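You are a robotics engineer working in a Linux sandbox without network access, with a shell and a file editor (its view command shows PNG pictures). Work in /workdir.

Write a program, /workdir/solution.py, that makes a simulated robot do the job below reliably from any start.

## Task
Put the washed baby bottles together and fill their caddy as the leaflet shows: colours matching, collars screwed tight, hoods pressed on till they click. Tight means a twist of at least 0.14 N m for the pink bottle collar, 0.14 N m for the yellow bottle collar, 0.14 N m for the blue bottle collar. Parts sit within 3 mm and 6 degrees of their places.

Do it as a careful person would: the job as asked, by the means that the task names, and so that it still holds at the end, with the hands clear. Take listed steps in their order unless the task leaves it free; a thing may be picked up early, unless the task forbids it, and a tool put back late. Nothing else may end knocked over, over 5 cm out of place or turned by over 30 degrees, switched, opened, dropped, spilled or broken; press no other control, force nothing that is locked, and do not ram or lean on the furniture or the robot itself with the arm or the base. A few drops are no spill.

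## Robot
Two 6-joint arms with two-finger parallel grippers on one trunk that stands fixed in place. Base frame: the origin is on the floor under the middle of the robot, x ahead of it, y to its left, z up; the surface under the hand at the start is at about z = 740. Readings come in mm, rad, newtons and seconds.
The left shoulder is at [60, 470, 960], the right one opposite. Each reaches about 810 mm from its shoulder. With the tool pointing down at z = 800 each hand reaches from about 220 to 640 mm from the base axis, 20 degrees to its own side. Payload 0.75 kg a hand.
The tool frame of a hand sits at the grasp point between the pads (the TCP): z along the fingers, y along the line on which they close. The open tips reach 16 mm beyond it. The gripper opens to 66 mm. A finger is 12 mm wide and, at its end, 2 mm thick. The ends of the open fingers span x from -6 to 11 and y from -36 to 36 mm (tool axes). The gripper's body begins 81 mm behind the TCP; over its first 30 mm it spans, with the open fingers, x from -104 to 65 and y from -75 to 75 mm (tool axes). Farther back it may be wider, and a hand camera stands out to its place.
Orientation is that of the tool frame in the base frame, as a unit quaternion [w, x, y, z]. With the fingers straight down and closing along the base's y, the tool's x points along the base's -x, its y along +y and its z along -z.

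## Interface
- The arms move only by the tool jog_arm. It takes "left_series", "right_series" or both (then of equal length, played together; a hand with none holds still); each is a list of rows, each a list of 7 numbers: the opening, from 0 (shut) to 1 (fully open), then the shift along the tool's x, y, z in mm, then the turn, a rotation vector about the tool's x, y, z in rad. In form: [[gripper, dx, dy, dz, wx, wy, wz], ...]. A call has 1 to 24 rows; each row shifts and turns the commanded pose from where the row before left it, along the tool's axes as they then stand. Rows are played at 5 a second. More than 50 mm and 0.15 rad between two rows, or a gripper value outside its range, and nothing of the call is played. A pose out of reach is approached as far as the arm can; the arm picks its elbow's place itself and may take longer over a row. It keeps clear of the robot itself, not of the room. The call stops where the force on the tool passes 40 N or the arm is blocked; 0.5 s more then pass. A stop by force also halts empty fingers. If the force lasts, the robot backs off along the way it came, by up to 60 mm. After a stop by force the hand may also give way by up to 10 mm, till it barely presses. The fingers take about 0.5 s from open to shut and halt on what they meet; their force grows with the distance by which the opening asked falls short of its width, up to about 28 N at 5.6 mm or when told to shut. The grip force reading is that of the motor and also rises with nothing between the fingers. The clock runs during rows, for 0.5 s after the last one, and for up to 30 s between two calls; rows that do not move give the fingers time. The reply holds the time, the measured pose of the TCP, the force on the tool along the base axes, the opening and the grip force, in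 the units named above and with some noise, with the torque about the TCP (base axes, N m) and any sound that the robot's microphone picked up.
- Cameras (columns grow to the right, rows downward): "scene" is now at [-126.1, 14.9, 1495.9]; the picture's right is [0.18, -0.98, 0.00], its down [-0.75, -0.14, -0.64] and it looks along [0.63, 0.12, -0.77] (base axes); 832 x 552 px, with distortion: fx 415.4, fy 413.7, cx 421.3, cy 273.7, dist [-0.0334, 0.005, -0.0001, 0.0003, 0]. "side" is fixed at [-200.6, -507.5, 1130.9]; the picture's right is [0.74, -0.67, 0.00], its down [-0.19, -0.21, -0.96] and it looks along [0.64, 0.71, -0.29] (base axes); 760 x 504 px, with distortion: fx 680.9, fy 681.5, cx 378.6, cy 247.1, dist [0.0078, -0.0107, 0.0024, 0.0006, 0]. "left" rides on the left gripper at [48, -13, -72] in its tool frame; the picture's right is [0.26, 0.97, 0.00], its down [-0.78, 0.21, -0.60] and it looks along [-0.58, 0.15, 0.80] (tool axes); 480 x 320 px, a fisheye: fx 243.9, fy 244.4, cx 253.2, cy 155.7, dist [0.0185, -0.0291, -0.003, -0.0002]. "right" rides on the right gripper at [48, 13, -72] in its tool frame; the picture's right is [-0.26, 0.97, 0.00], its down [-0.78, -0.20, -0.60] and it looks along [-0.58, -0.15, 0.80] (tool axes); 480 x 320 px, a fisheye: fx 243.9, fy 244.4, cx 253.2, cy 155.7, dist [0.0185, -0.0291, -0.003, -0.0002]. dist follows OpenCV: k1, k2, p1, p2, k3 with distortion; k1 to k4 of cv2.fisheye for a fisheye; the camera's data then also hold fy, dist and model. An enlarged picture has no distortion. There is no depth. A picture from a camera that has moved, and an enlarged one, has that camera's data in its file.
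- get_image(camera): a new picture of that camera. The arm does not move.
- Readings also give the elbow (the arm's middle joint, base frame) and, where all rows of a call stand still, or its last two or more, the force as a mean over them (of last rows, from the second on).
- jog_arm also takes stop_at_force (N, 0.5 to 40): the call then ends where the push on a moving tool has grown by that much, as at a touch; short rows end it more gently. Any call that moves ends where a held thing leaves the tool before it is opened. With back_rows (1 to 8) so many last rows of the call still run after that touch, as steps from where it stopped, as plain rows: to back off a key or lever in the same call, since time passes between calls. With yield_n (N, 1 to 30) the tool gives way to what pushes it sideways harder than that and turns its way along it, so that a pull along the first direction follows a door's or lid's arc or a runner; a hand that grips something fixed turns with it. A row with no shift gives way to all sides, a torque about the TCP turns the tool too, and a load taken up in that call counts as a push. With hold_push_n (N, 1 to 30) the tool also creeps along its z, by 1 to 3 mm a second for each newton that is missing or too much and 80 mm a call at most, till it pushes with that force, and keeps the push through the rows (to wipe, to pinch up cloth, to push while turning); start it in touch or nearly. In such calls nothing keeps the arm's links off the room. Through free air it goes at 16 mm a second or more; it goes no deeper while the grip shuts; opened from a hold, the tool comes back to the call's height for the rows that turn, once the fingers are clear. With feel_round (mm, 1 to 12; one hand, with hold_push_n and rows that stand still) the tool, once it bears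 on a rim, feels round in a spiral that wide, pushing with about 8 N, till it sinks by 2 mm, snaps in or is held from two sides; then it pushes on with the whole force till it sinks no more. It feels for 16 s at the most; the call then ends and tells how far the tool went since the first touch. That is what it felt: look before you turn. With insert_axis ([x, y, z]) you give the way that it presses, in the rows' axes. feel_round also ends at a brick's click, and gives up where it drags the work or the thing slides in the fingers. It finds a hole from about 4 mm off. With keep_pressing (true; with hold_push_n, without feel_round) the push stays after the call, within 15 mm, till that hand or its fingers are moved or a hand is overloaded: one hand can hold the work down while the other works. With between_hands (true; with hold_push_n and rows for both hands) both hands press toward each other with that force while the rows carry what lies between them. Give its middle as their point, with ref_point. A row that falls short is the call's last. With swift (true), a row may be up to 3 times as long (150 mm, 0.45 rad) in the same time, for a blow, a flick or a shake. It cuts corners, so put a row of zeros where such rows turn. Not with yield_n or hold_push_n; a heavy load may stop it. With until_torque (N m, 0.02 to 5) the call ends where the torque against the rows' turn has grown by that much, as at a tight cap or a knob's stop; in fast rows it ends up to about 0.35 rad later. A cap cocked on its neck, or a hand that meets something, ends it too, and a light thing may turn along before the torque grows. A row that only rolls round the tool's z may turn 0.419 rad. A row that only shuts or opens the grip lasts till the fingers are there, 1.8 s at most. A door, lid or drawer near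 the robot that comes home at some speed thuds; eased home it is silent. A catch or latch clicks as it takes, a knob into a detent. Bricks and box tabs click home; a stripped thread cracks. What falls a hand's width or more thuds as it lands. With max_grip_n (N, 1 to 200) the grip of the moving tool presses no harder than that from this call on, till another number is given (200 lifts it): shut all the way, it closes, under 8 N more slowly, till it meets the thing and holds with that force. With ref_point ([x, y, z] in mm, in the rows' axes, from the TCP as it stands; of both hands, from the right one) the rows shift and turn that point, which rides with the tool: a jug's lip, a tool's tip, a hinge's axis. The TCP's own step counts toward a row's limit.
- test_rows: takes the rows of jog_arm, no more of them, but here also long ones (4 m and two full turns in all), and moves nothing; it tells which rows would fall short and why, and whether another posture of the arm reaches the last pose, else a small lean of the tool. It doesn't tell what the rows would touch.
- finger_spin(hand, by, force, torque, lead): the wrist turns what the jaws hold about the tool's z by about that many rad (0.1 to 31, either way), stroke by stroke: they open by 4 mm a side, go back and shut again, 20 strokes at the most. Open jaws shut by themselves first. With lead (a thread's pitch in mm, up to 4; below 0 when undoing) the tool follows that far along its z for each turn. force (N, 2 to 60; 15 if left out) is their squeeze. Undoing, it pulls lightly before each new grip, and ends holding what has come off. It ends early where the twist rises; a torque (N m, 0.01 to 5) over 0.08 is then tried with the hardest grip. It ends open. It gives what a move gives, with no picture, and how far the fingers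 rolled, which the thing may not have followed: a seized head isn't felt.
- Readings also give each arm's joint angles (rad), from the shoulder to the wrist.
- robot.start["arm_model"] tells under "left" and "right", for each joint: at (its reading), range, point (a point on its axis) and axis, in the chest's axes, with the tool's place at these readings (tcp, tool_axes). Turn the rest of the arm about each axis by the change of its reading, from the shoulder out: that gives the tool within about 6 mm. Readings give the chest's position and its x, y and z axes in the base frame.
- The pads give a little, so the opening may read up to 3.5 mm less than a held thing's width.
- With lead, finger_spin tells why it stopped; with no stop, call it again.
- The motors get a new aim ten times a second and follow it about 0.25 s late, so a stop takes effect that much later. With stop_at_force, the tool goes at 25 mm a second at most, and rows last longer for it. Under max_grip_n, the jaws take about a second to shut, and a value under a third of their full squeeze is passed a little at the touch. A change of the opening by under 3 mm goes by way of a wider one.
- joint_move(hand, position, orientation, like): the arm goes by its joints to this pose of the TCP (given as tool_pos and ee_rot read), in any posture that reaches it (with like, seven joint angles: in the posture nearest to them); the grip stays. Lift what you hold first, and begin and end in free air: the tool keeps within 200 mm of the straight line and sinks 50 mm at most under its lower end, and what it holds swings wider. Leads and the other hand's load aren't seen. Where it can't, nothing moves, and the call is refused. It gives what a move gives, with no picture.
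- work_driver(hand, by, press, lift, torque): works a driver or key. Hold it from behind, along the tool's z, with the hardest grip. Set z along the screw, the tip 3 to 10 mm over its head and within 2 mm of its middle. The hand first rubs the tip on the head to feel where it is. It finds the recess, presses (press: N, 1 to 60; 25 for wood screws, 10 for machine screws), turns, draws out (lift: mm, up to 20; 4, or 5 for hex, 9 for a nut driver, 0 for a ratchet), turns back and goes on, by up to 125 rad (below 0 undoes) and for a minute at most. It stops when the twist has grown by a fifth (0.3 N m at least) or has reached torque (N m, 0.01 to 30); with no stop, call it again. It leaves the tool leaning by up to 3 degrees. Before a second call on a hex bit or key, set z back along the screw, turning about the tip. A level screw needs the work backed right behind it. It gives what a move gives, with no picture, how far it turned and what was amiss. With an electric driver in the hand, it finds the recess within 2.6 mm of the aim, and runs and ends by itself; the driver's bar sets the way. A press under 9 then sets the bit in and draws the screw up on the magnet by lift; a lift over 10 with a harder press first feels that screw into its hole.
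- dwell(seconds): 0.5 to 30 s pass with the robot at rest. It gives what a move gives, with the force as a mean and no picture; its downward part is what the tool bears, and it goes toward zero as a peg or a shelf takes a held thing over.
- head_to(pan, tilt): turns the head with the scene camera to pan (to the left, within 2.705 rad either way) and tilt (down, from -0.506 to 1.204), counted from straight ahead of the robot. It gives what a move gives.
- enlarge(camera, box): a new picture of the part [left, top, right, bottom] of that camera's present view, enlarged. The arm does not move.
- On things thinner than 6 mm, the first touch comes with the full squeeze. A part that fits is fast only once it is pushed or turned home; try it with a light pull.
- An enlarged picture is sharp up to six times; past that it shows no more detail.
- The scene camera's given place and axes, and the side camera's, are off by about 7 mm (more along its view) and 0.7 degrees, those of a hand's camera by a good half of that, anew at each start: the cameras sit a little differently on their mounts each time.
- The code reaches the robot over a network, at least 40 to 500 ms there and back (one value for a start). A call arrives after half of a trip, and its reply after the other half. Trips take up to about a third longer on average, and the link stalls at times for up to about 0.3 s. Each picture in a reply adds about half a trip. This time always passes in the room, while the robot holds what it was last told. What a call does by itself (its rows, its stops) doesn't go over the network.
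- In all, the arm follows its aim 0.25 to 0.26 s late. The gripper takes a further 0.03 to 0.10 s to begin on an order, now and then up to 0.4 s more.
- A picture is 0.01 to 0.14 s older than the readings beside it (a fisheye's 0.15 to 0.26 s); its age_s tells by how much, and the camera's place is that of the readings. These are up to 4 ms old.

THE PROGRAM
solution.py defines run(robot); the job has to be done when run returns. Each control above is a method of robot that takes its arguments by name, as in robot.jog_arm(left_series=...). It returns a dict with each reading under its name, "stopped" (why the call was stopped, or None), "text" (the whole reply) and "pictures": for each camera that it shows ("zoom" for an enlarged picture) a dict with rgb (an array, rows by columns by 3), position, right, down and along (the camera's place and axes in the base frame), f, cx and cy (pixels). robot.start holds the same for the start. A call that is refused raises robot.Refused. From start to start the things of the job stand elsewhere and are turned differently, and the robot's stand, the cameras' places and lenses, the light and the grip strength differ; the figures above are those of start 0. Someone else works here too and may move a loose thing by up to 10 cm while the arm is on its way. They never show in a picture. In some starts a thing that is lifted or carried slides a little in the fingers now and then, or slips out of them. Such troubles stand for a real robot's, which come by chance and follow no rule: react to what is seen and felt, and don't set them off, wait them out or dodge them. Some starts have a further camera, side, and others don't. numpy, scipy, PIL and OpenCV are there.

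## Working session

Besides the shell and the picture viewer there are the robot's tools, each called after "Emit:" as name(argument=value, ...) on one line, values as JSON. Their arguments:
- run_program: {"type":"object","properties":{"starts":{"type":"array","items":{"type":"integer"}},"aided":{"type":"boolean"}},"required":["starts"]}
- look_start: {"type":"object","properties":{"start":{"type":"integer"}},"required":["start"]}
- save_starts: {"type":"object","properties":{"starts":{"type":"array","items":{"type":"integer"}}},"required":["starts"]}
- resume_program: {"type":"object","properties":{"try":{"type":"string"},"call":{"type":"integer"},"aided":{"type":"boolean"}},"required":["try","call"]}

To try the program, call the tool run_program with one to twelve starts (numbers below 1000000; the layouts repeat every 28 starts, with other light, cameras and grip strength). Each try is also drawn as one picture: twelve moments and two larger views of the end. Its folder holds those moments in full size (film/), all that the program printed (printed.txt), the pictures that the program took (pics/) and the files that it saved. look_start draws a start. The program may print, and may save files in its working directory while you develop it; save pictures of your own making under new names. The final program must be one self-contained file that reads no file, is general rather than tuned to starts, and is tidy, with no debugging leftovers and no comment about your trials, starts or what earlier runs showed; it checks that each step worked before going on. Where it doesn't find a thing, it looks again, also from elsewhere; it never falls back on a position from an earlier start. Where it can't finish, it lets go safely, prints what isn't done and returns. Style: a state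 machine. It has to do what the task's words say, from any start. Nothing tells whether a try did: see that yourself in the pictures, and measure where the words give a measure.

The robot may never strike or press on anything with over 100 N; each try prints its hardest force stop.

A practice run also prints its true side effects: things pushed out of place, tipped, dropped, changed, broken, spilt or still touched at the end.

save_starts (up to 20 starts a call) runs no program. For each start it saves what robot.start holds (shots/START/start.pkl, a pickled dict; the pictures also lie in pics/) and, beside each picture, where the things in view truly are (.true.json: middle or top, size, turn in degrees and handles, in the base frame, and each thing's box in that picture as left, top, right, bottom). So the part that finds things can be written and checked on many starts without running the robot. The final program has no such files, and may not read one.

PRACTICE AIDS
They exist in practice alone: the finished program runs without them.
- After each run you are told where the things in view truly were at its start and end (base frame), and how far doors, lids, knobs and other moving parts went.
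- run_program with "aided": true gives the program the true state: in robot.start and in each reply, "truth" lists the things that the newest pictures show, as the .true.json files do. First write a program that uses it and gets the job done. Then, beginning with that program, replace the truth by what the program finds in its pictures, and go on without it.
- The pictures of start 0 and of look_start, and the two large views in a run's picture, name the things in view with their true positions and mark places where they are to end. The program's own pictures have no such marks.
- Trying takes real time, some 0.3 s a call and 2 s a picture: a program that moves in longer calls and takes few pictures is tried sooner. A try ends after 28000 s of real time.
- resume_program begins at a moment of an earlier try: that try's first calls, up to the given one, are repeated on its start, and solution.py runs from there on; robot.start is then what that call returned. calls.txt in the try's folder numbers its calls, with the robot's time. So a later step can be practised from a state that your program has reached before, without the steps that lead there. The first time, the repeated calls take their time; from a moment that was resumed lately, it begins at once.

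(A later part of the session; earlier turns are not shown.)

View /workdir/runs/048_start229/film.png

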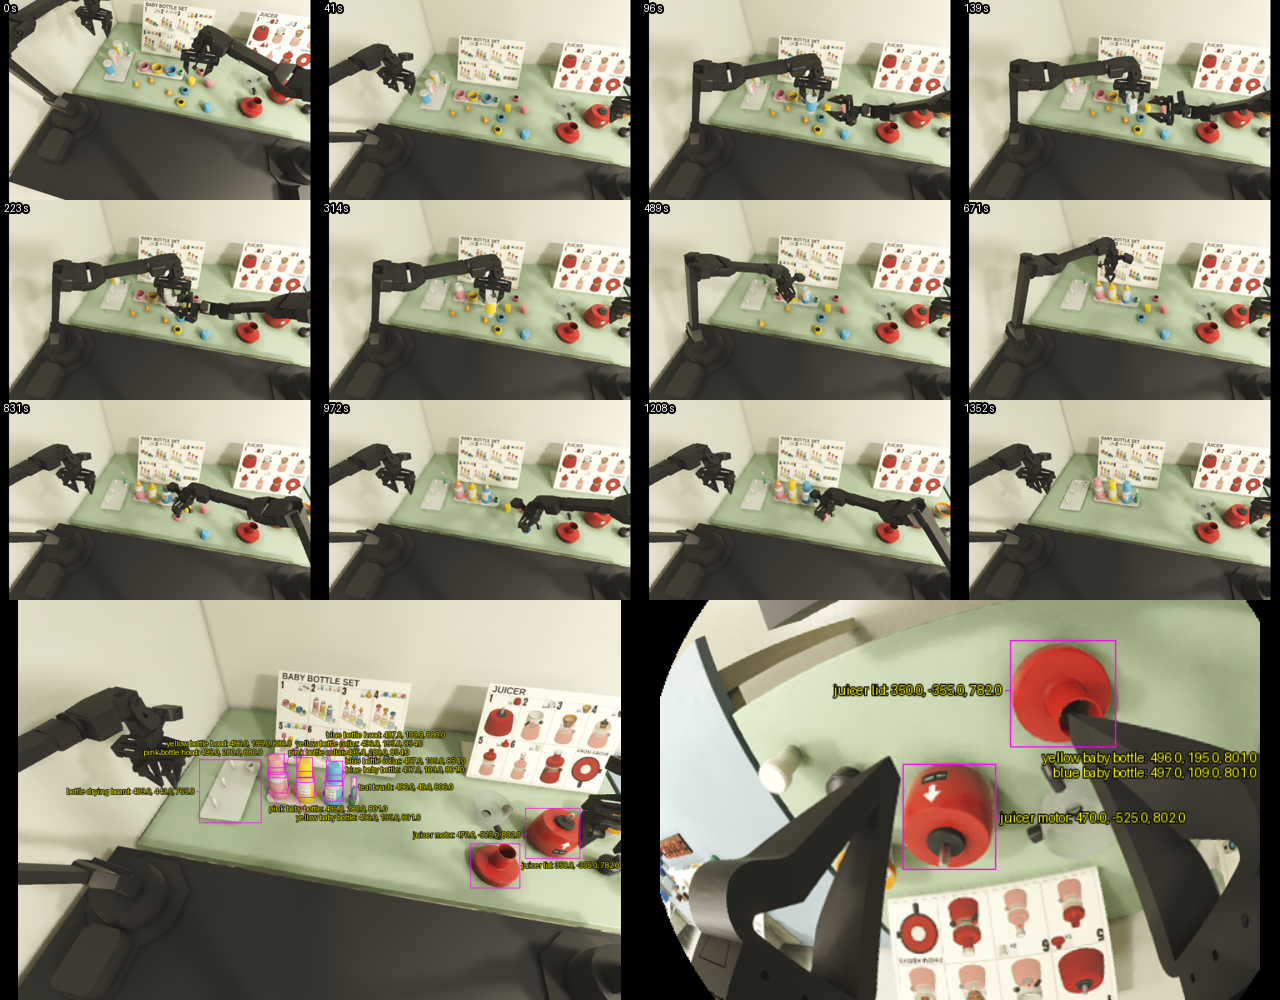

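Emit:
run_program(starts=[236,237,238,239,240,241,242,243,244,245,246,247])

```text
start 236: the program ran to its end; ended at 1707 s after 747 calls; force stops 0; side effects: none; picture: runs/049_start236/film.png
truly, at the start (base frame, mm): pink baby bottle middle [531.0, 500.0, 800.0], turned 59.0 degrees; bottle teat middle [411.0, 297.0, 760.0], turned 106.0 degrees; yellow baby bottle middle [604.0, 456.0, 800.0], turned 129.0 degrees; bottle teat middle [404.0, 202.0, 760.0], turned 77.0 degrees; blue baby bottle middle [459.0, 544.0, 800.0], turned -161.0 degrees; bottle teat middle [385.0, 100.0, 760.0], turned 74.0 degrees; teat brush middle [572.0, 403.0, 805.0], turned 59.0 degrees; pink bottle collar middle [511.0, -39.0, 751.0], turned 94.0 degrees; pink bottle hood middle [439.0, -110.0, 762.0], turned 118.0 degrees; yellow bottle collar middle [289.0, -32.0, 751.0], turned 74.0 degrees; yellow bottle hood middle [535.0, -171.0, 762.0], turned 70.0 degrees; blue bottle collar middle [367.0, -29.0, 751.0], turned 56.0 degrees; blue bottle hood middle [345.0, -146.0, 762.0], turned 104.0 degrees; baby bottle caddy middle [495.0, 175.0, 760.0], turned -90.0 degrees; bottle drying board middle [521.0, 483.0, 765.0], turned -121.0 degrees; juicer lid middle [350.0, -355.0, 782.0], turned 90.0 degrees
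truly, at the end (base frame, mm): pink baby bottle middle [495.0, 279.0, 801.0], turned 66.0 degrees; bottle teat middle [496.0, 279.0, 870.0], turned 66.0 degrees; yellow baby bottle middle [495.0, 195.0, 801.0], turned 9.0 degrees; bottle teat middle [495.0, 111.0, 870.0], turned 37.0 degrees; blue baby bottle middle [495.0, 110.0, 801.0], turned -96.0 degrees; bottle teat middle [495.0, 195.0, 870.0], turned 65.0 degrees; teat brush middle [496.0, 49.0, 806.0], turned 102.0 degrees; pink bottle collar middle [495.0, 279.0, 854.0], turned -175.0 degrees; pink bottle hood middle [495.0, 279.0, 880.0], turned 167.0 degrees; yellow bottle collar middle [495.0, 195.0, 854.0], turned 175.0 degrees; yellow bottle hood middle [495.0, 195.0, 880.0], turned 122.0 degrees; blue bottle collar middle [495.0, 110.0, 854.0], turned 126.0 degrees; blue bottle hood middle [495.0, 110.0, 880.0], turned 136.0 degrees; juicer lid middle [350.0, -355.0, 782.0], turned 90.0 degrees; juicer motor middle [470.0, -525.0, 802.0], turned -90.0 degrees; juicer auger middle [400.0, -655.0, 773.0], turned 107.0 degrees
PICK: the yellow hood is not where it was
All is done.

start 237: the program ran to its end; ended at 1270 s after 719 calls; force stops 0; side effects: none; picture: runs/049_start237/film.png
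truly, at the start (base frame, mm): pink baby bottle middle [450.0, 474.0, 800.0], turned 79.0 degrees; bottle teat middle [311.0, 270.0, 760.0], turned 91.0 degrees; yellow baby bottle middle [533.0, 458.0, 800.0], turned 149.0 degrees; bottle teat middle [368.0, 200.0, 760.0], turned 64.0 degrees; blue baby bottle middle [366.0, 490.0, 800.0], turned -141.0 degrees; bottle teat middle [384.0, 72.0, 760.0], turned 78.0 degrees; teat brush middle [521.0, 397.0, 805.0], turned 79.0 degrees; pink bottle collar middle [594.0, -11.0, 751.0], turned 105.0 degrees; pink bottle hood middle [456.0, -172.0, 762.0], turned 102.0 degrees; yellow bottle collar middle [372.0, -23.0, 751.0], turned 106.0 degrees; yellow bottle hood middle [572.0, -166.0, 762.0], turned 119.0 degrees; blue bottle collar middle [482.0, -56.0, 751.0], turned 58.0 degrees; blue bottle hood middle [315.0, -166.0, 762.0], turned 101.0 degrees; bottle drying board middle [446.0, 454.0, 765.0], turned -101.0 degrees; baby bottle caddy middle [495.0, 175.0, 760.0], turned -90.0 degrees; juicer lid middle [350.0, -355.0, 782.0], turned 90.0 degrees
truly, at the end (base frame, mm): pink baby bottle middle [495.0, 279.0, 801.0], turned 28.0 degrees; bottle teat middle [495.0, 279.0, 870.0], turned 53.0 degrees; yellow baby bottle middle [494.0, 194.0, 801.0], turned -13.0 degrees; bottle teat middle [494.0, 194.0, 870.0], turned 36.0 degrees; blue baby bottle middle [495.0, 110.0, 801.0], turned -109.0 degrees; bottle teat middle [494.0, 110.0, 870.0], turned 62.0 degrees; teat brush middle [496.0, 49.0, 806.0], turned 124.0 degrees; pink bottle collar middle [495.0, 279.0, 854.0], turned 180.0 degrees; pink bottle hood middle [495.0, 279.0, 880.0], turned 171.0 degrees; yellow bottle collar middle [494.0, 194.0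, 854.0], turned -165.0 degrees; yellow bottle hood middle [494.0, 194.0, 880.0], turned 164.0 degrees; blue bottle collar middle [495.0, 110.0, 854.0], turned 144.0 degrees; blue bottle hood middle [495.0, 110.0, 880.0], turned 135.0 degrees; juicer lid middle [350.0, -355.0, 782.0], turned 90.0 degrees; juicer motor middle [470.0, -525.0, 802.0], turned -90.0 degrees; bottle drying board middle [446.0, 454.0, 765.0], turned -101.0 degrees
All is done.

start 238: the program ran to its end; ended at 1294 s after 659 calls; force stops 0; side effects: none; picture: runs/049_start238/film.png
truly, at the start (base frame, mm): pink baby bottle middle [442.0, 496.0, 800.0], turned 64.0 degrees; bottle teat middle [393.0, 275.0, 760.0], turned 115.0 degrees; yellow baby bottle middle [518.0, 459.0, 800.0], turned 134.0 degrees; bottle teat middle [402.0, 166.0, 760.0], turned 84.0 degrees; blue baby bottle middle [366.0, 534.0, 800.0], turned -156.0 degrees; bottle teat middle [307.0, 192.0, 760.0], turned 85.0 degrees; teat brush middle [491.0, 403.0, 805.0], turned 64.0 degrees; pink bottle collar middle [521.0, -17.0, 751.0], turned 78.0 degrees; pink bottle hood middle [335.0, -49.0, 762.0], turned 74.0 degrees; yellow bottle collar middle [365.0, 23.0, 751.0], turned 91.0 degrees; yellow bottle hood middle [506.0, -183.0, 762.0], turned 60.0 degrees; blue bottle collar middle [441.0, -32.0, 751.0], turned 85.0 degrees; blue bottle hood middle [414.0, -139.0, 762.0], turned 67.0 degrees; baby bottle caddy middle [495.0, 175.0, 760.0], turned -90.0 degrees; bottle drying board middle [433.0, 478.0, 765.0], turned -116.0 degrees; juicer lid middle [350.0, -355.0, 782.0], turned 90.0 degrees
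truly, at the end (base frame, mm): pink baby bottle middle [495.0, 279.0, 801.0], turned 76.0 degrees; bottle teat middle [494.0, 196.0, 870.0], turned 16.0 degrees; yellow baby bottle middle [495.0, 196.0, 801.0], turned -5.0 degrees; bottle teat middle [495.0, 110.0, 870.0], turned 116.0 degrees; blue baby bottle middle [494.0, 110.0, 801.0], turned -105.0 degrees; bottle teat middle [494.0, 279.0, 870.0], turned 83.0 degrees; teat brush middle [496.0, 49.0, 806.0], turned 103.0 degrees; pink bottle collar middle [495.0, 279.0, 854.0], turned 159.0 degrees; pink bottle hood middle [495.0, 279.0, 880.0], turned 113.0 degrees; yellow bottle collar middle [495.0, 196.0, 854.0], turned -166.0 degrees; yellow bottle hood middle [495.0, 196.0, 880.0], turned 109.0 degrees; blue bottle collar middle [494.0, 110.0, 854.0], turned 157.0 degrees; blue bottle hood middle [494.0, 110.0, 880.0], turned 96.0 degrees; juicer lid middle [350.0, -355.0, 782.0], turned 90.0 degrees; bottle drying board middle [433.0, 478.0, 765.0], turned -116.0 degrees; juicer motor middle [470.0, -525.0, 802.0], turned -90.0 degrees
All is done.

start 239: the program ran to its end; ended at 1435 s after 699 calls; force stops 0; side effects: none; picture: runs/049_start239/film.png
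truly, at the start (base frame, mm): pink baby bottle middle [508.0, 473.0, 800.0], turned 78.0 degrees; bottle teat middle [386.0, 255.0, 760.0], turned 114.0 degrees; yellow baby bottle middle [591.0, 455.0, 800.0], turned 148.0 degrees; bottle teat middle [406.0, 172.0, 760.0], turned 104.0 degrees; blue baby bottle middle [425.0, 490.0, 800.0], turned -142.0 degrees; bottle teat middle [330.0, 144.0, 760.0], turned 110.0 degrees; teat brush middle [578.0, 394.0, 805.0], turned 78.0 degrees; pink bottle collar middle [610.0, 44.0, 751.0], turned 76.0 degrees; pink bottle hood middle [454.0, -42.0, 762.0], turned 52.0 degrees; yellow bottle collar middle [363.0, 46.0, 751.0], turned 73.0 degrees; yellow bottle hood middle [550.0, -79.0, 762.0], turned 69.0 degrees; blue bottle collar middle [380.0, -59.0, 751.0], turned 89.0 degrees; blue bottle hood middle [417.0, -177.0, 762.0], turned 78.0 degrees; baby bottle caddy middle [495.0, 175.0, 760.0], turned -90.0 degrees; bottle drying board middle [504.0, 453.0, 765.0], turned -102.0 degrees; juicer lid middle [350.0, -355.0, 782.0], turned 90.0 degrees
truly, at the end (base frame, mm): pink baby bottle middle [495.0, 280.0, 801.0], turned 70.0 degrees; bottle teat middle [494.0, 195.0, 870.0], turned 104.0 degrees; yellow baby bottle middle [495.0, 195.0, 801.0], turned -20.0 degrees; bottle teat middle [495.0, 111.0, 870.0], turned 73.0 degrees; blue baby bottle middle [495.0, 111.0, 801.0], turned 169.0 degrees; bottle teat middle [494.0, 280.0, 870.0], turned 128.0 degrees; teat brush middle [497.0, 49.0, 806.0], turned 113.0 degrees; pink bottle collar middle [495.0, 280.0, 854.0], turned -159.0 degrees; pink bottle hood middle [495.0, 280.0, 880.0], turned 91.0 degrees; yellow bottle collar middle [495.0, 195.0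, 854.0], turned 140.0 degrees; yellow bottle hood middle [495.0, 195.0, 880.0], turned 106.0 degrees; blue bottle collar middle [495.0, 111.0, 854.0], turned 95.0 degrees; blue bottle hood middle [495.0, 111.0, 880.0], turned 117.0 degrees; juicer lid middle [350.0, -355.0, 782.0], turned 90.0 degrees; juicer motor middle [470.0, -525.0, 802.0], turned -90.0 degrees; bottle drying board middle [503.0, 453.0, 765.0], turned -102.0 degrees
PICK: the blue collar is not where it was
All is done.

start 240: the program ran to its end; ended at 1605 s after 732 calls; force stops 0; side effects: none; picture: runs/049_start240/film.png
truly, at the start (base frame, mm): pink baby bottle middle [469.0, 469.0, 800.0], turned 80.0 degrees; bottle teat middle [361.0, 272.0, 760.0], turned 114.0 degrees; yellow baby bottle middle [552.0, 453.0, 800.0], turned 150.0 degrees; bottle teat middle [356.0, 171.0, 760.0], turned 103.0 degrees; blue baby bottle middle [385.0, 484.0, 800.0], turned -140.0 degrees; bottle teat middle [314.0, 103.0, 760.0], turned 105.0 degrees; teat brush middle [541.0, 392.0, 805.0], turned 80.0 degrees; pink bottle collar middle [516.0, -37.0, 751.0], turned 73.0 degrees; pink bottle hood middle [468.0, -123.0, 762.0], turned 87.0 degrees; yellow bottle collar middle [353.0, 13.0, 751.0], turned 98.0 degrees; yellow bottle hood middle [545.0, -135.0, 762.0], turned 78.0 degrees; blue bottle collar middle [433.0, -44.0, 751.0], turned 89.0 degrees; blue bottle hood middle [370.0, -138.0, 762.0], turned 95.0 degrees; baby bottle caddy middle [495.0, 175.0, 760.0], turned -90.0 degrees; bottle drying board middle [465.0, 449.0, 765.0], turned -100.0 degrees; baby bottle leaflet middle [701.0, 49.0, 873.0], turned -86.0 degrees
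truly, at the end (base frame, mm): pink baby bottle middle [494.0, 280.0, 801.0], turned 21.0 degrees; bottle teat middle [493.0, 111.0, 870.0], turned 23.0 degrees; yellow baby bottle middle [494.0, 195.0, 801.0], turned -17.0 degrees; bottle teat middle [494.0, 195.0, 870.0], turned 73.0 degrees; blue baby bottle middle [494.0, 111.0, 801.0], turned -160.0 degrees; bottle teat middle [493.0, 280.0, 870.0], turned 80.0 degrees; teat brush middle [496.0, 49.0, 806.0], turned 125.0 degrees; pink bottle collar middle [494.0, 280.0, 854.0], turned 148.0 degrees; pink bottle hood middle [494.0, 280.0, 880.0], turned 135.0 degrees; yellow bottle collar middle [494.0, 195.0, 854.0], turned 171.0 degrees; yellow bottle hood middle [494.0, 195.0, 880.0], turned 132.0 degrees; blue bottle collar middle [494.0, 111.0, 854.0], turned 106.0 degrees; blue bottle hood middle [494.0, 111.0, 880.0], turned 130.0 degrees; juicer lid middle [350.0, -355.0, 782.0], turned 90.0 degrees; juicer motor middle [470.0, -525.0, 802.0], turned -90.0 degrees; bottle drying board middle [465.0, 449.0, 765.0], turned -101.0 degrees
PICK: the yellow hood is not where it was
All is done.

start 241: the program ran to its end; ended at 1506 s after 766 calls; force stops 0; side effects: none; picture: runs/049_start241/film.png
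truly, at the start (base frame, mm): pink baby bottle middle [435.0, 450.0, 800.0], turned 101.0 degrees; bottle teat middle [301.0, 224.0, 760.0], turned 77.0 degrees; yellow baby bottle middle [518.0, 466.0, 800.0], turned 171.0 degrees; bottle teat middle [374.0, 238.0, 760.0], turned 68.0 degrees; blue baby bottle middle [351.0, 433.0, 800.0], turned -119.0 degrees; bottle teat middle [383.0, 53.0, 760.0], turned 60.0 degrees; teat brush middle [530.0, 405.0, 805.0], turned 101.0 degrees; pink bottle collar middle [588.0, 23.0, 751.0], turned 104.0 degrees; pink bottle hood middle [448.0, -137.0, 762.0], turned 116.0 degrees; yellow bottle collar middle [337.0, -38.0, 751.0], turned 67.0 degrees; yellow bottle hood middle [572.0, -163.0, 762.0], turned 78.0 degrees; blue bottle collar middle [512.0, -57.0, 751.0], turned 107.0 degrees; blue bottle hood middle [368.0, -158.0, 762.0], turned 97.0 degrees; bottle drying board middle [439.0, 430.0, 765.0], turned -79.0 degrees; baby bottle caddy middle [495.0, 175.0, 760.0], turned -90.0 degrees; juicer lid middle [350.0, -355.0, 782.0], turned 90.0 degrees
truly, at the end (base frame, mm): pink baby bottle middle [494.0, 280.0, 801.0], turned 9.0 degrees; bottle teat middle [494.0, 280.0, 870.0], turned 56.0 degrees; yellow baby bottle middle [495.0, 196.0, 801.0], turned -106.0 degrees; bottle teat middle [495.0, 196.0, 870.0], turned 39.0 degrees; blue baby bottle middle [495.0, 110.0, 801.0], turned -120.0 degrees; bottle teat middle [494.0, 109.0, 870.0], turned 50.0 degrees; teat brush middle [496.0, 49.0, 806.0], turned 126.0 degrees; pink bottle collar middle [494.0, 280.0, 854.0], turned 158.0 degrees; pink bottle hood middle [494.0, 280.0, 880.0], turned 164.0 degrees; yellow bottle collar middle [495.0, 196.0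, 854.0], turned 135.0 degrees; yellow bottle hood middle [495.0, 196.0, 880.0], turned 122.0 degrees; blue bottle collar middle [495.0, 110.0, 854.0], turned -147.0 degrees; blue bottle hood middle [495.0, 110.0, 880.0], turned 137.0 degrees; juicer lid middle [350.0, -355.0, 782.0], turned 90.0 degrees; bottle drying board middle [438.0, 430.0, 765.0], turned -79.0 degrees; juicer motor middle [470.0, -525.0, 802.0], turned -90.0 degrees
HAND_ACROSS: the pink bottle has shifted
PLACE: the teat has shifted
PICK: the blue hood is not where it was
All is done.

start 242: the program ran to its end; ended at 1279 s after 685 calls; force stops 0; side effects: none; picture: runs/049_start242/film.png
truly, at the start (base frame, mm): pink baby bottle middle [407.0, 496.0, 800.0], turned 68.0 degrees; bottle teat middle [387.0, 299.0, 760.0], turned 120.0 degrees; yellow baby bottle middle [486.0, 464.0, 800.0], turned 138.0 degrees; bottle teat middle [387.0, 231.0, 760.0], turned 97.0 degrees; blue baby bottle middle [328.0, 527.0, 800.0], turned -152.0 degrees; bottle teat middle [362.0, 164.0, 760.0], turned 120.0 degrees; teat brush middle [463.0, 407.0, 805.0], turned 68.0 degrees; pink bottle collar middle [531.0, -36.0, 751.0], turned 101.0 degrees; pink bottle hood middle [464.0, -145.0, 762.0], turned 63.0 degrees; yellow bottle collar middle [292.0, -31.0, 751.0], turned 112.0 degrees; yellow bottle hood middle [636.0, -12.0, 762.0], turned 90.0 degrees; blue bottle collar middle [390.0, 16.0, 751.0], turned 55.0 degrees; blue bottle hood middle [316.0, -111.0, 762.0], turned 75.0 degrees; bottle drying board middle [400.0, 477.0, 765.0], turned -112.0 degrees; baby bottle caddy middle [495.0, 175.0, 760.0], turned -90.0 degrees; juicer lid middle [350.0, -355.0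, 782.0], turned 90.0 degrees
truly, at the end (base frame, mm): pink baby bottle middle [495.0, 280.0, 801.0], turned 50.0 degrees; bottle teat middle [494.0, 194.0, 870.0], turned 112.0 degrees; yellow baby bottle middle [495.0, 195.0, 801.0], turned 8.0 degrees; bottle teat middle [494.0, 110.0, 870.0], turned 70.0 degrees; blue baby bottle middle [495.0, 110.0, 801.0], turned -103.0 degrees; bottle teat middle [495.0, 279.0, 870.0], turned 98.0 degrees; teat brush middle [496.0, 49.0, 806.0], turned 103.0 degrees; pink bottle collar middle [495.0, 280.0, 854.0], turned -167.0 degrees; pink bottle hood middle [495.0, 280.0, 880.0], turned 111.0 degrees; yellow bottle collar middle [495.0, 195.0, 854.0], turned -145.0 degrees; yellow bottle hood middle [495.0, 195.0, 880.0], turned 117.0 degrees; blue bottle collar middle [495.0, 110.0, 854.0], turned 118.0 degrees; blue bottle hood middle [495.0, 110.0, 880.0], turned 103.0 degrees; juicer lid middle [350.0, -355.0, 782.0], turned 90.0 degrees; bottle drying board middle [400.0, 477.0, 765.0], turned -112.0 degrees; juicer motor middle [470.0, -525.0, 802.0], turned -90.0 degrees
All is done.

start 243: the program ran to its end; ended at 1387 s after 717 calls; force stops 0; side effects: none; picture: runs/049_start243/film.png
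truly, at the start (base frame, mm): pink baby bottle middle [506.0, 432.0, 800.0], turned 92.0 degrees; bottle teat middle [314.0, 277.0, 760.0], turned 81.0 degrees; yellow baby bottle middle [591.0, 435.0, 800.0], turned 162.0 degrees; bottle teat middle [412.0, 282.0, 760.0], turned 71.0 degrees; blue baby bottle middle [422.0, 428.0, 800.0], turned -128.0 degrees; bottle teat middle [304.0, 191.0, 760.0], turned 116.0 degrees; teat brush middle [594.0, 373.0, 805.0], turned 92.0 degrees; pink bottle collar middle [645.0, -41.0, 751.0], turned 53.0 degrees; pink bottle hood middle [528.0, -61.0, 762.0], turned 83.0 degrees; yellow bottle collar middle [332.0, -4.0, 751.0], turned 80.0 degrees; yellow bottle hood middle [624.0, -156.0, 762.0], turned 66.0 degrees; blue bottle collar middle [434.0, -36.0, 751.0], turned 98.0 degrees; blue bottle hood middle [298.0, -74.0, 762.0], turned 99.0 degrees; juicer motor middle [470.0, -525.0, 802.0], turned -90.0 degrees; juicer auger middle [400.0, -655.0, 773.0], turned 107.0 degrees; juicer pusher middle [335.0, -725.0, 773.0], turned 90.0 degrees
truly, at the end (base frame, mm): pink baby bottle middle [495.0, 280.0, 801.0], turned -52.0 degrees; bottle teat middle [494.0, 195.0, 870.0], turned 43.0 degrees; yellow baby bottle middle [495.0, 195.0, 801.0], turned -91.0 degrees; bottle teat middle [496.0, 109.0, 870.0], turned -62.0 degrees; blue baby bottle middle [495.0, 110.0, 801.0], turned 140.0 degrees; bottle teat middle [495.0, 279.0, 870.0], turned 30.0 degrees; teat brush middle [496.0, 50.0, 806.0], turned 177.0 degrees; pink bottle collar middle [495.0, 280.0, 854.0], turned 82.0 degrees; pink bottle hood middle [495.0, 280.0, 880.0], turned 115.0 degrees; yellow bottle collar middle [495.0, 195.0, 854.0],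 turned 167.0 degrees; yellow bottle hood middle [495.0, 195.0, 880.0], turned 112.0 degrees; blue bottle collar middle [495.0, 110.0, 854.0], turned 86.0 degrees; blue bottle hood middle [495.0, 110.0, 880.0], turned 125.0 degrees; juicer lid middle [350.0, -355.0, 782.0], turned 90.0 degrees; juicer motor middle [470.0, -525.0, 802.0], turned -90.0 degrees; juicer auger middle [400.0, -655.0, 773.0], turned 107.0 degrees
PICK: the pink hood is not where it was
All is done.

start 244: the program ran to its end; ended at 1452 s after 773 calls; force stops 0; side effects: none; picture: runs/049_start244/film.png
truly, at the start (base frame, mm): pink baby bottle middle [403.0, 478.0, 800.0], turned 119.0 degrees; bottle teat middle [370.0, 289.0, 760.0], turned 66.0 degrees; yellow baby bottle middle [477.0, 519.0, 800.0], turned -171.0 degrees; bottle teat middle [413.0, 171.0, 760.0], turned 83.0 degrees; blue baby bottle middle [328.0, 437.0, 800.0], turned -101.0 degrees; bottle teat middle [351.0, 179.0, 760.0], turned 78.0 degrees; teat brush middle [507.0, 465.0, 805.0], turned 119.0 degrees; pink bottle collar middle [547.0, -29.0, 751.0], turned 108.0 degrees; pink bottle hood middle [463.0, -167.0, 762.0], turned 77.0 degrees; yellow bottle collar middle [312.0, 10.0, 751.0], turned 94.0 degrees; yellow bottle hood middle [558.0, -154.0, 762.0], turned 92.0 degrees; blue bottle collar middle [434.0, -59.0, 751.0], turned 123.0 degrees; blue bottle hood middle [355.0, -122.0, 762.0], turned 105.0 degrees; bottle drying board middle [412.0, 461.0, 765.0], turned -61.0 degrees; baby bottle caddy middle [495.0, 175.0, 760.0], turned -90.0 degrees; juicer lid middle [350.0, -355.0, 782.0], turned 90.0 degrees
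truly, at the end (base frame, mm): pink baby bottle middle [495.0, 279.0, 801.0], turned -56.0 degrees; bottle teat middle [495.0, 195.0, 870.0], turned 18.0 degrees; yellow baby bottle middle [495.0, 195.0, 801.0], turned -105.0 degrees; bottle teat middle [496.0, 110.0, 870.0], turned -19.0 degrees; blue baby bottle middle [495.0, 109.0, 801.0], turned 125.0 degrees; bottle teat middle [496.0, 279.0, 870.0], turned -11.0 degrees; teat brush middle [497.0, 49.0, 806.0], turned 125.0 degrees; pink bottle collar middle [495.0, 279.0, 854.0], turned 137.0 degrees; pink bottle hood middle [495.0, 279.0, 880.0], turned 129.0 degrees; yellow bottle collar middle [495.0, 195.0, 854.0], turned 163.0 degrees; yellow bottle hood middle [495.0, 195.0, 880.0], turned 135.0 degrees; blue bottle collar middle [495.0, 109.0, 854.0], turned 128.0 degrees; blue bottle hood middle [495.0, 109.0, 880.0], turned 142.0 degrees; juicer lid middle [350.0, -355.0, 782.0], turned 90.0 degrees; bottle drying board middle [413.0, 461.0, 765.0], turned -61.0 degrees; juicer motor middle [470.0, -525.0, 802.0], turned -90.0 degrees
All is done.

start 245: the program ran to its end; ended at 1343 s after 640 calls; force stops 0; side effects: none; picture: runs/049_start245/film.png
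truly, at the start (base frame, mm): pink baby bottle middle [525.0, 508.0, 800.0], turned 64.0 degrees; bottle teat middle [292.0, 212.0, 760.0], turned 71.0 degrees; yellow baby bottle middle [602.0, 471.0, 800.0], turned 134.0 degrees; bottle teat middle [402.0, 221.0, 760.0], turned 85.0 degrees; blue baby bottle middle [449.0, 545.0, 800.0], turned -156.0 degrees; bottle teat middle [387.0, 130.0, 760.0], turned 79.0 degrees; teat brush middle [575.0, 415.0, 805.0], turned 64.0 degrees; pink bottle collar middle [618.0, 65.0, 751.0], turned 96.0 degrees; pink bottle hood middle [434.0, -100.0, 762.0], turned 100.0 degrees; yellow bottle collar middle [306.0, -37.0, 751.0], turned 71.0 degrees; yellow bottle hood middle [618.0, -68.0, 762.0], turned 77.0 degrees; blue bottle collar middle [386.0, 42.0, 751.0], turned 82.0 degrees; blue bottle hood middle [348.0, -160.0, 762.0], turned 113.0 degrees; baby bottle caddy middle [495.0, 175.0, 760.0], turned -90.0 degrees; bottle drying board middle [517.0, 490.0, 765.0], turned -116.0 degrees; juicer lid middle [350.0, -355.0, 782.0], turned 90.0 degrees
truly, at the end (base frame, mm): pink baby bottle middle [496.0, 279.0, 801.0], turned 75.0 degrees; bottle teat middle [495.0, 278.0, 870.0], turned 75.0 degrees; yellow baby bottle middle [495.0, 195.0, 801.0], turned 4.0 degrees; bottle teat middle [494.0, 111.0, 870.0], turned 91.0 degrees; blue baby bottle middle [495.0, 111.0, 801.0], turned -68.0 degrees; bottle teat middle [495.0, 195.0, 870.0], turned 74.0 degrees; teat brush middle [495.0, 49.0, 806.0], turned 117.0 degrees; pink bottle collar middle [496.0, 279.0, 854.0], turned -177.0 degrees; pink bottle hood middle [496.0, 279.0, 880.0], turned 143.0 degrees; yellow bottle collar middle [495.0, 195.0, 854.0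], turned 175.0 degrees; yellow bottle hood middle [495.0, 195.0, 880.0], turned 114.0 degrees; blue bottle collar middle [495.0, 111.0, 854.0], turned 174.0 degrees; blue bottle hood middle [495.0, 111.0, 880.0], turned 147.0 degrees; juicer lid middle [350.0, -355.0, 782.0], turned 90.0 degrees; juicer motor middle [470.0, -525.0, 802.0], turned -90.0 degrees; juicer auger middle [400.0, -655.0, 773.0], turned 107.0 degrees
All is done.

start 246: the program ran to its end; ended at 1545 s after 768 calls; force stops 0; side effects: none; picture: runs/049_start246/film.png
truly, at the start (base frame, mm): pink baby bottle middle [442.0, 479.0, 800.0], turned 96.0 degrees; bottle teat middle [373.0, 298.0, 760.0], turned 120.0 degrees; yellow baby bottle middle [527.0, 488.0, 800.0], turned 166.0 degrees; bottle teat middle [406.0, 173.0, 760.0], turned 111.0 degrees; blue baby bottle middle [357.0, 471.0, 800.0], turned -124.0 degrees; bottle teat middle [347.0, 62.0, 760.0], turned 97.0 degrees; teat brush middle [533.0, 426.0, 805.0], turned 96.0 degrees; pink bottle collar middle [595.0, -22.0, 751.0], turned 77.0 degrees; pink bottle hood middle [443.0, -148.0, 762.0], turned 75.0 degrees; yellow bottle collar middle [317.0, -21.0, 751.0], turned 92.0 degrees; yellow bottle hood middle [526.0, -136.0, 762.0], turned 101.0 degrees; blue bottle collar middle [386.0, -64.0, 751.0], turned 75.0 degrees; blue bottle hood middle [367.0, -138.0, 762.0], turned 100.0 degrees; bottle drying board middle [444.0, 459.0, 765.0], turned -84.0 degrees; baby bottle caddy middle [495.0, 175.0, 760.0], turned -90.0 degrees; baby bottle leaflet middle [746.0, 172.0, 873.0], turned -92.0 degrees
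truly, at the end (base frame, mm): pink baby bottle middle [496.0, 281.0, 801.0], turned 13.0 degrees; bottle teat middle [495.0, 196.0, 870.0], turned 114.0 degrees; yellow baby bottle middle [495.0, 196.0, 801.0], turned -79.0 degrees; bottle teat middle [496.0, 111.0, 870.0], turned -19.0 degrees; blue baby bottle middle [495.0, 110.0, 801.0], turned 149.0 degrees; bottle teat middle [495.0, 280.0, 870.0], turned 79.0 degrees; teat brush middle [495.0, 49.0, 806.0], turned 117.0 degrees; pink bottle collar middle [496.0, 281.0, 854.0], turned 172.0 degrees; pink bottle hood middle [496.0, 281.0, 880.0], turned 126.0 degrees; yellow bottle collar middle [495.0, 196.0, 854.0], turned -179.0 degrees; yellow bottle hood middle [495.0, 196.0, 880.0], turned 143.0 degrees; blue bottle collar middle [495.0, 110.0, 854.0], turned 68.0 degrees; blue bottle hood middle [495.0, 110.0, 880.0], turned 127.0 degrees; juicer lid middle [350.0, -355.0, 782.0], turned 90.0 degrees; juicer motor middle [470.0, -525.0, 802.0], turned -90.0 degrees; bottle drying board middle [444.0, 459.0, 765.0], turned -84.0 degrees
PICK: the blue hood is not where it was
All is done.

start 247: the program ran to its end; ended at 1390 s after 698 calls; force stops 0; side effects: none; picture: runs/049_start247/film.png
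truly, at the start (base frame, mm): pink baby bottle middle [442.0, 481.0, 800.0], turned 100.0 degrees; bottle teat middle [383.0, 273.0, 760.0], turned 95.0 degrees; yellow baby bottle middle [525.0, 495.0, 800.0], turned 170.0 degrees; bottle teat middle [361.0, 184.0, 760.0], turned 123.0 degrees; blue baby bottle middle [358.0, 466.0, 800.0], turned -120.0 degrees; bottle teat middle [404.0, 111.0, 760.0], turned 87.0 degrees; teat brush middle [536.0, 434.0, 805.0], turned 100.0 degrees; pink bottle collar middle [566.0, -24.0, 751.0], turned 123.0 degrees; pink bottle hood middle [397.0, -38.0, 762.0], turned 101.0 degrees; yellow bottle collar middle [303.0, 44.0, 751.0], turned 78.0 degrees; yellow bottle hood middle [680.0, -83.0, 762.0], turned 117.0 degrees; blue bottle collar middle [478.0, -23.0, 751.0], turned 100.0 degrees; blue bottle hood middle [356.0, -123.0, 762.0], turned 74.0 degrees; bottle drying board middle [445.0, 461.0, 765.0], turned -80.0 degrees; baby bottle caddy middle [495.0, 175.0, 760.0], turned -90.0 degrees; juicer lid middle [350.0, -355.0, 782.0], turned 90.0 degrees
truly, at the end (base frame, mm): pink baby bottle middle [495.0, 280.0, 801.0], turned -56.0 degrees; bottle teat middle [493.0, 195.0, 870.0], turned -18.0 degrees; yellow baby bottle middle [494.0, 195.0, 801.0], turned -92.0 degrees; bottle teat middle [495.0, 280.0, 870.0], turned 29.0 degrees; blue baby bottle middle [494.0, 111.0, 801.0], turned -175.0 degrees; bottle teat middle [494.0, 112.0, 870.0], turned 18.0 degrees; teat brush middle [494.0, 49.0, 806.0], turned 122.0 degrees; pink bottle collar middle [495.0, 280.0, 854.0], turned 143.0 degrees; pink bottle hood middle [495.0, 280.0, 880.0], turned 138.0 degrees; yellow bottle collar middle [494.0,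 195.0, 854.0], turned 154.0 degrees; yellow bottle hood middle [494.0, 195.0, 880.0], turned 165.0 degrees; blue bottle collar middle [494.0, 111.0, 854.0], turned 139.0 degrees; blue bottle hood middle [494.0, 111.0, 880.0], turned 111.0 degrees; juicer lid middle [350.0, -355.0, 782.0], turned 90.0 degrees; bottle drying board middle [445.0, 461.0, 765.0], turned -80.0 degrees; juicer motor middle [470.0, -525.0, 802.0], turned -90.0 degrees
PICK: the pink collar is not where it was
All is done.
```

```bash
cd /workdir; cmp solution.py tmp/solution_048.py && echo same; ls runs/049_start241; for d in runs/048_* runs/049_*; do echo "$d: $(tr '\n' '|' < $d/printed.txt)"; done; echo; grep -h -o -i -E "thud[a-z ]*|crack[a-z ]*" runs/048_*/calls.txt runs/049_*/calls.txt | sort | uniq -c; head -5 runs/049_start241/calls.txt | cut -c1-300
```

```text
same
calls.txt
film
film.png
pics
printed.txt
solution.py
runs/048_start224: All is done.|
runs/048_start225: HAND_BACK: the pink bottle has shifted|PICK: the teat has shifted|PICK: the teat is not where it was|All is done.|
runs/048_start226: HAND_ACROSS: the pink bottle has shifted|PICK: the pink collar is not where it was|All is done.|
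runs/048_start227: All is done.|
runs/048_start228: PICK: the blue hood is not where it was|All is done.|
runs/048_start229: HAND_ACROSS: the yellow bottle has shifted|PICK: the teat is not where it was|All is done.|
runs/048_start230: HAND_ACROSS: the blue bottle has shifted|All is done.|
runs/048_start231: All is done.|
runs/048_start232: HAND_ACROSS: the blue bottle has shifted|PICK: the pink collar is not where it was|All is done.|
runs/048_start233: All is done.|
runs/048_start234: All is done.|
runs/048_start235: All is done.|
runs/049_start236: PICK: the yellow hood is not where it was|All is done.|
runs/049_start237: All is done.|
runs/049_start238: All is done.|
runs/049_start239: PICK: the blue collar is not where it was|All is done.|
runs/049_start240: PICK: the yellow hood is not where it was|All is done.|
runs/049_start241: HAND_ACROSS: the pink bottle has shifted|PLACE: the teat has shifted|PICK: the blue hood is not where it was|All is done.|
runs/049_start242: All is done.|
runs/049_start243: PICK: the pink hood is not where it was|All is done.|
runs/049_start244: All is done.|
runs/049_start245: All is done.|
runs/049_start246: PICK: the blue hood is not where it was|All is done.|
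runs/049_start247: PICK: the pink collar is not where it was|All is done.|

1 0.9 s joint_move
2 5.3 s jog_arm
3 6.3 s joint_move
4 8.4 s jog_arm
5 9.7 s head_to
```

View /workdir/runs/049_start241/film.png

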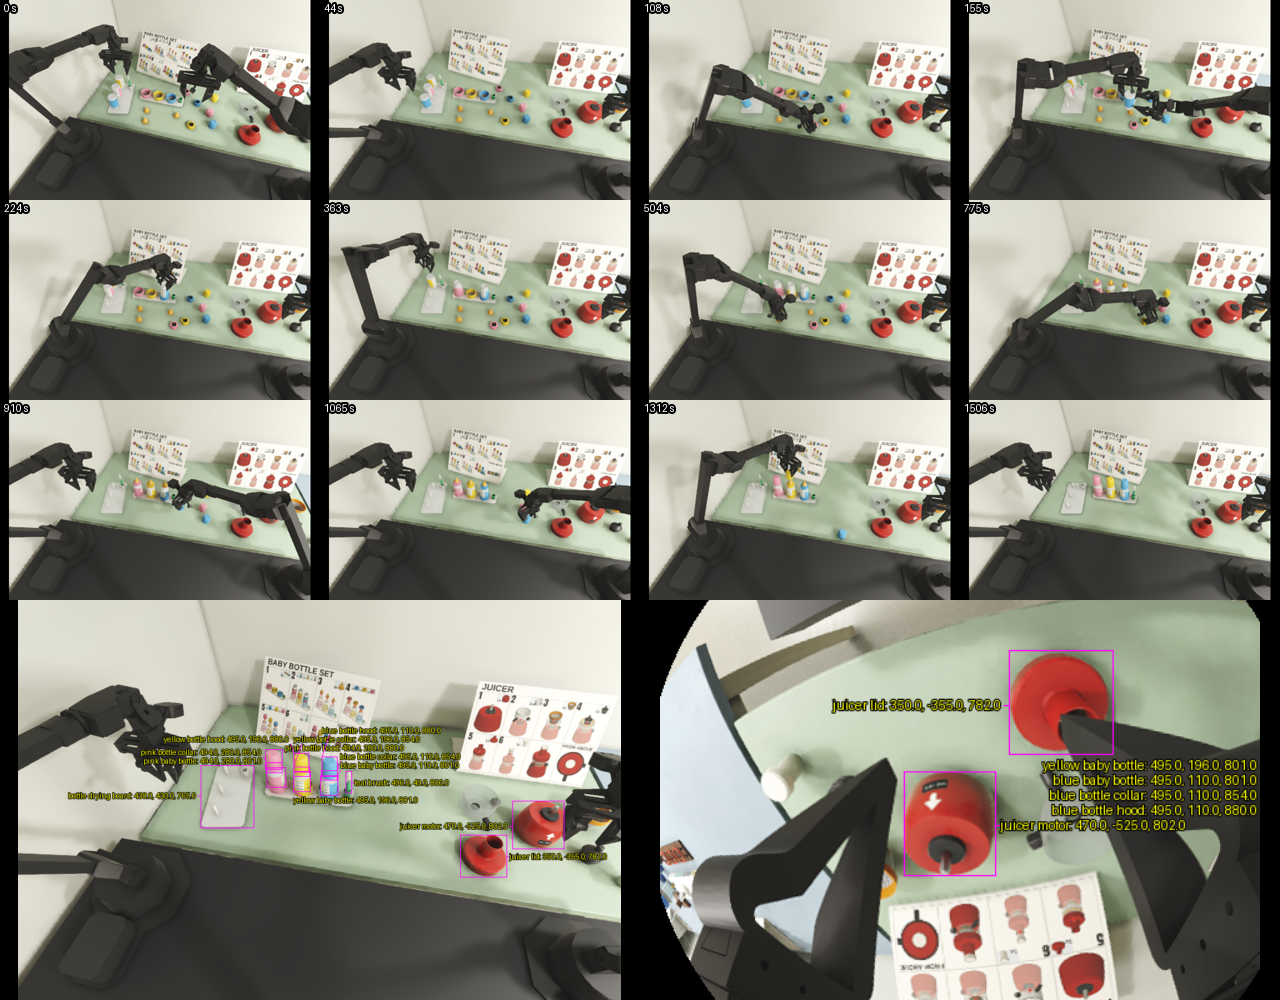

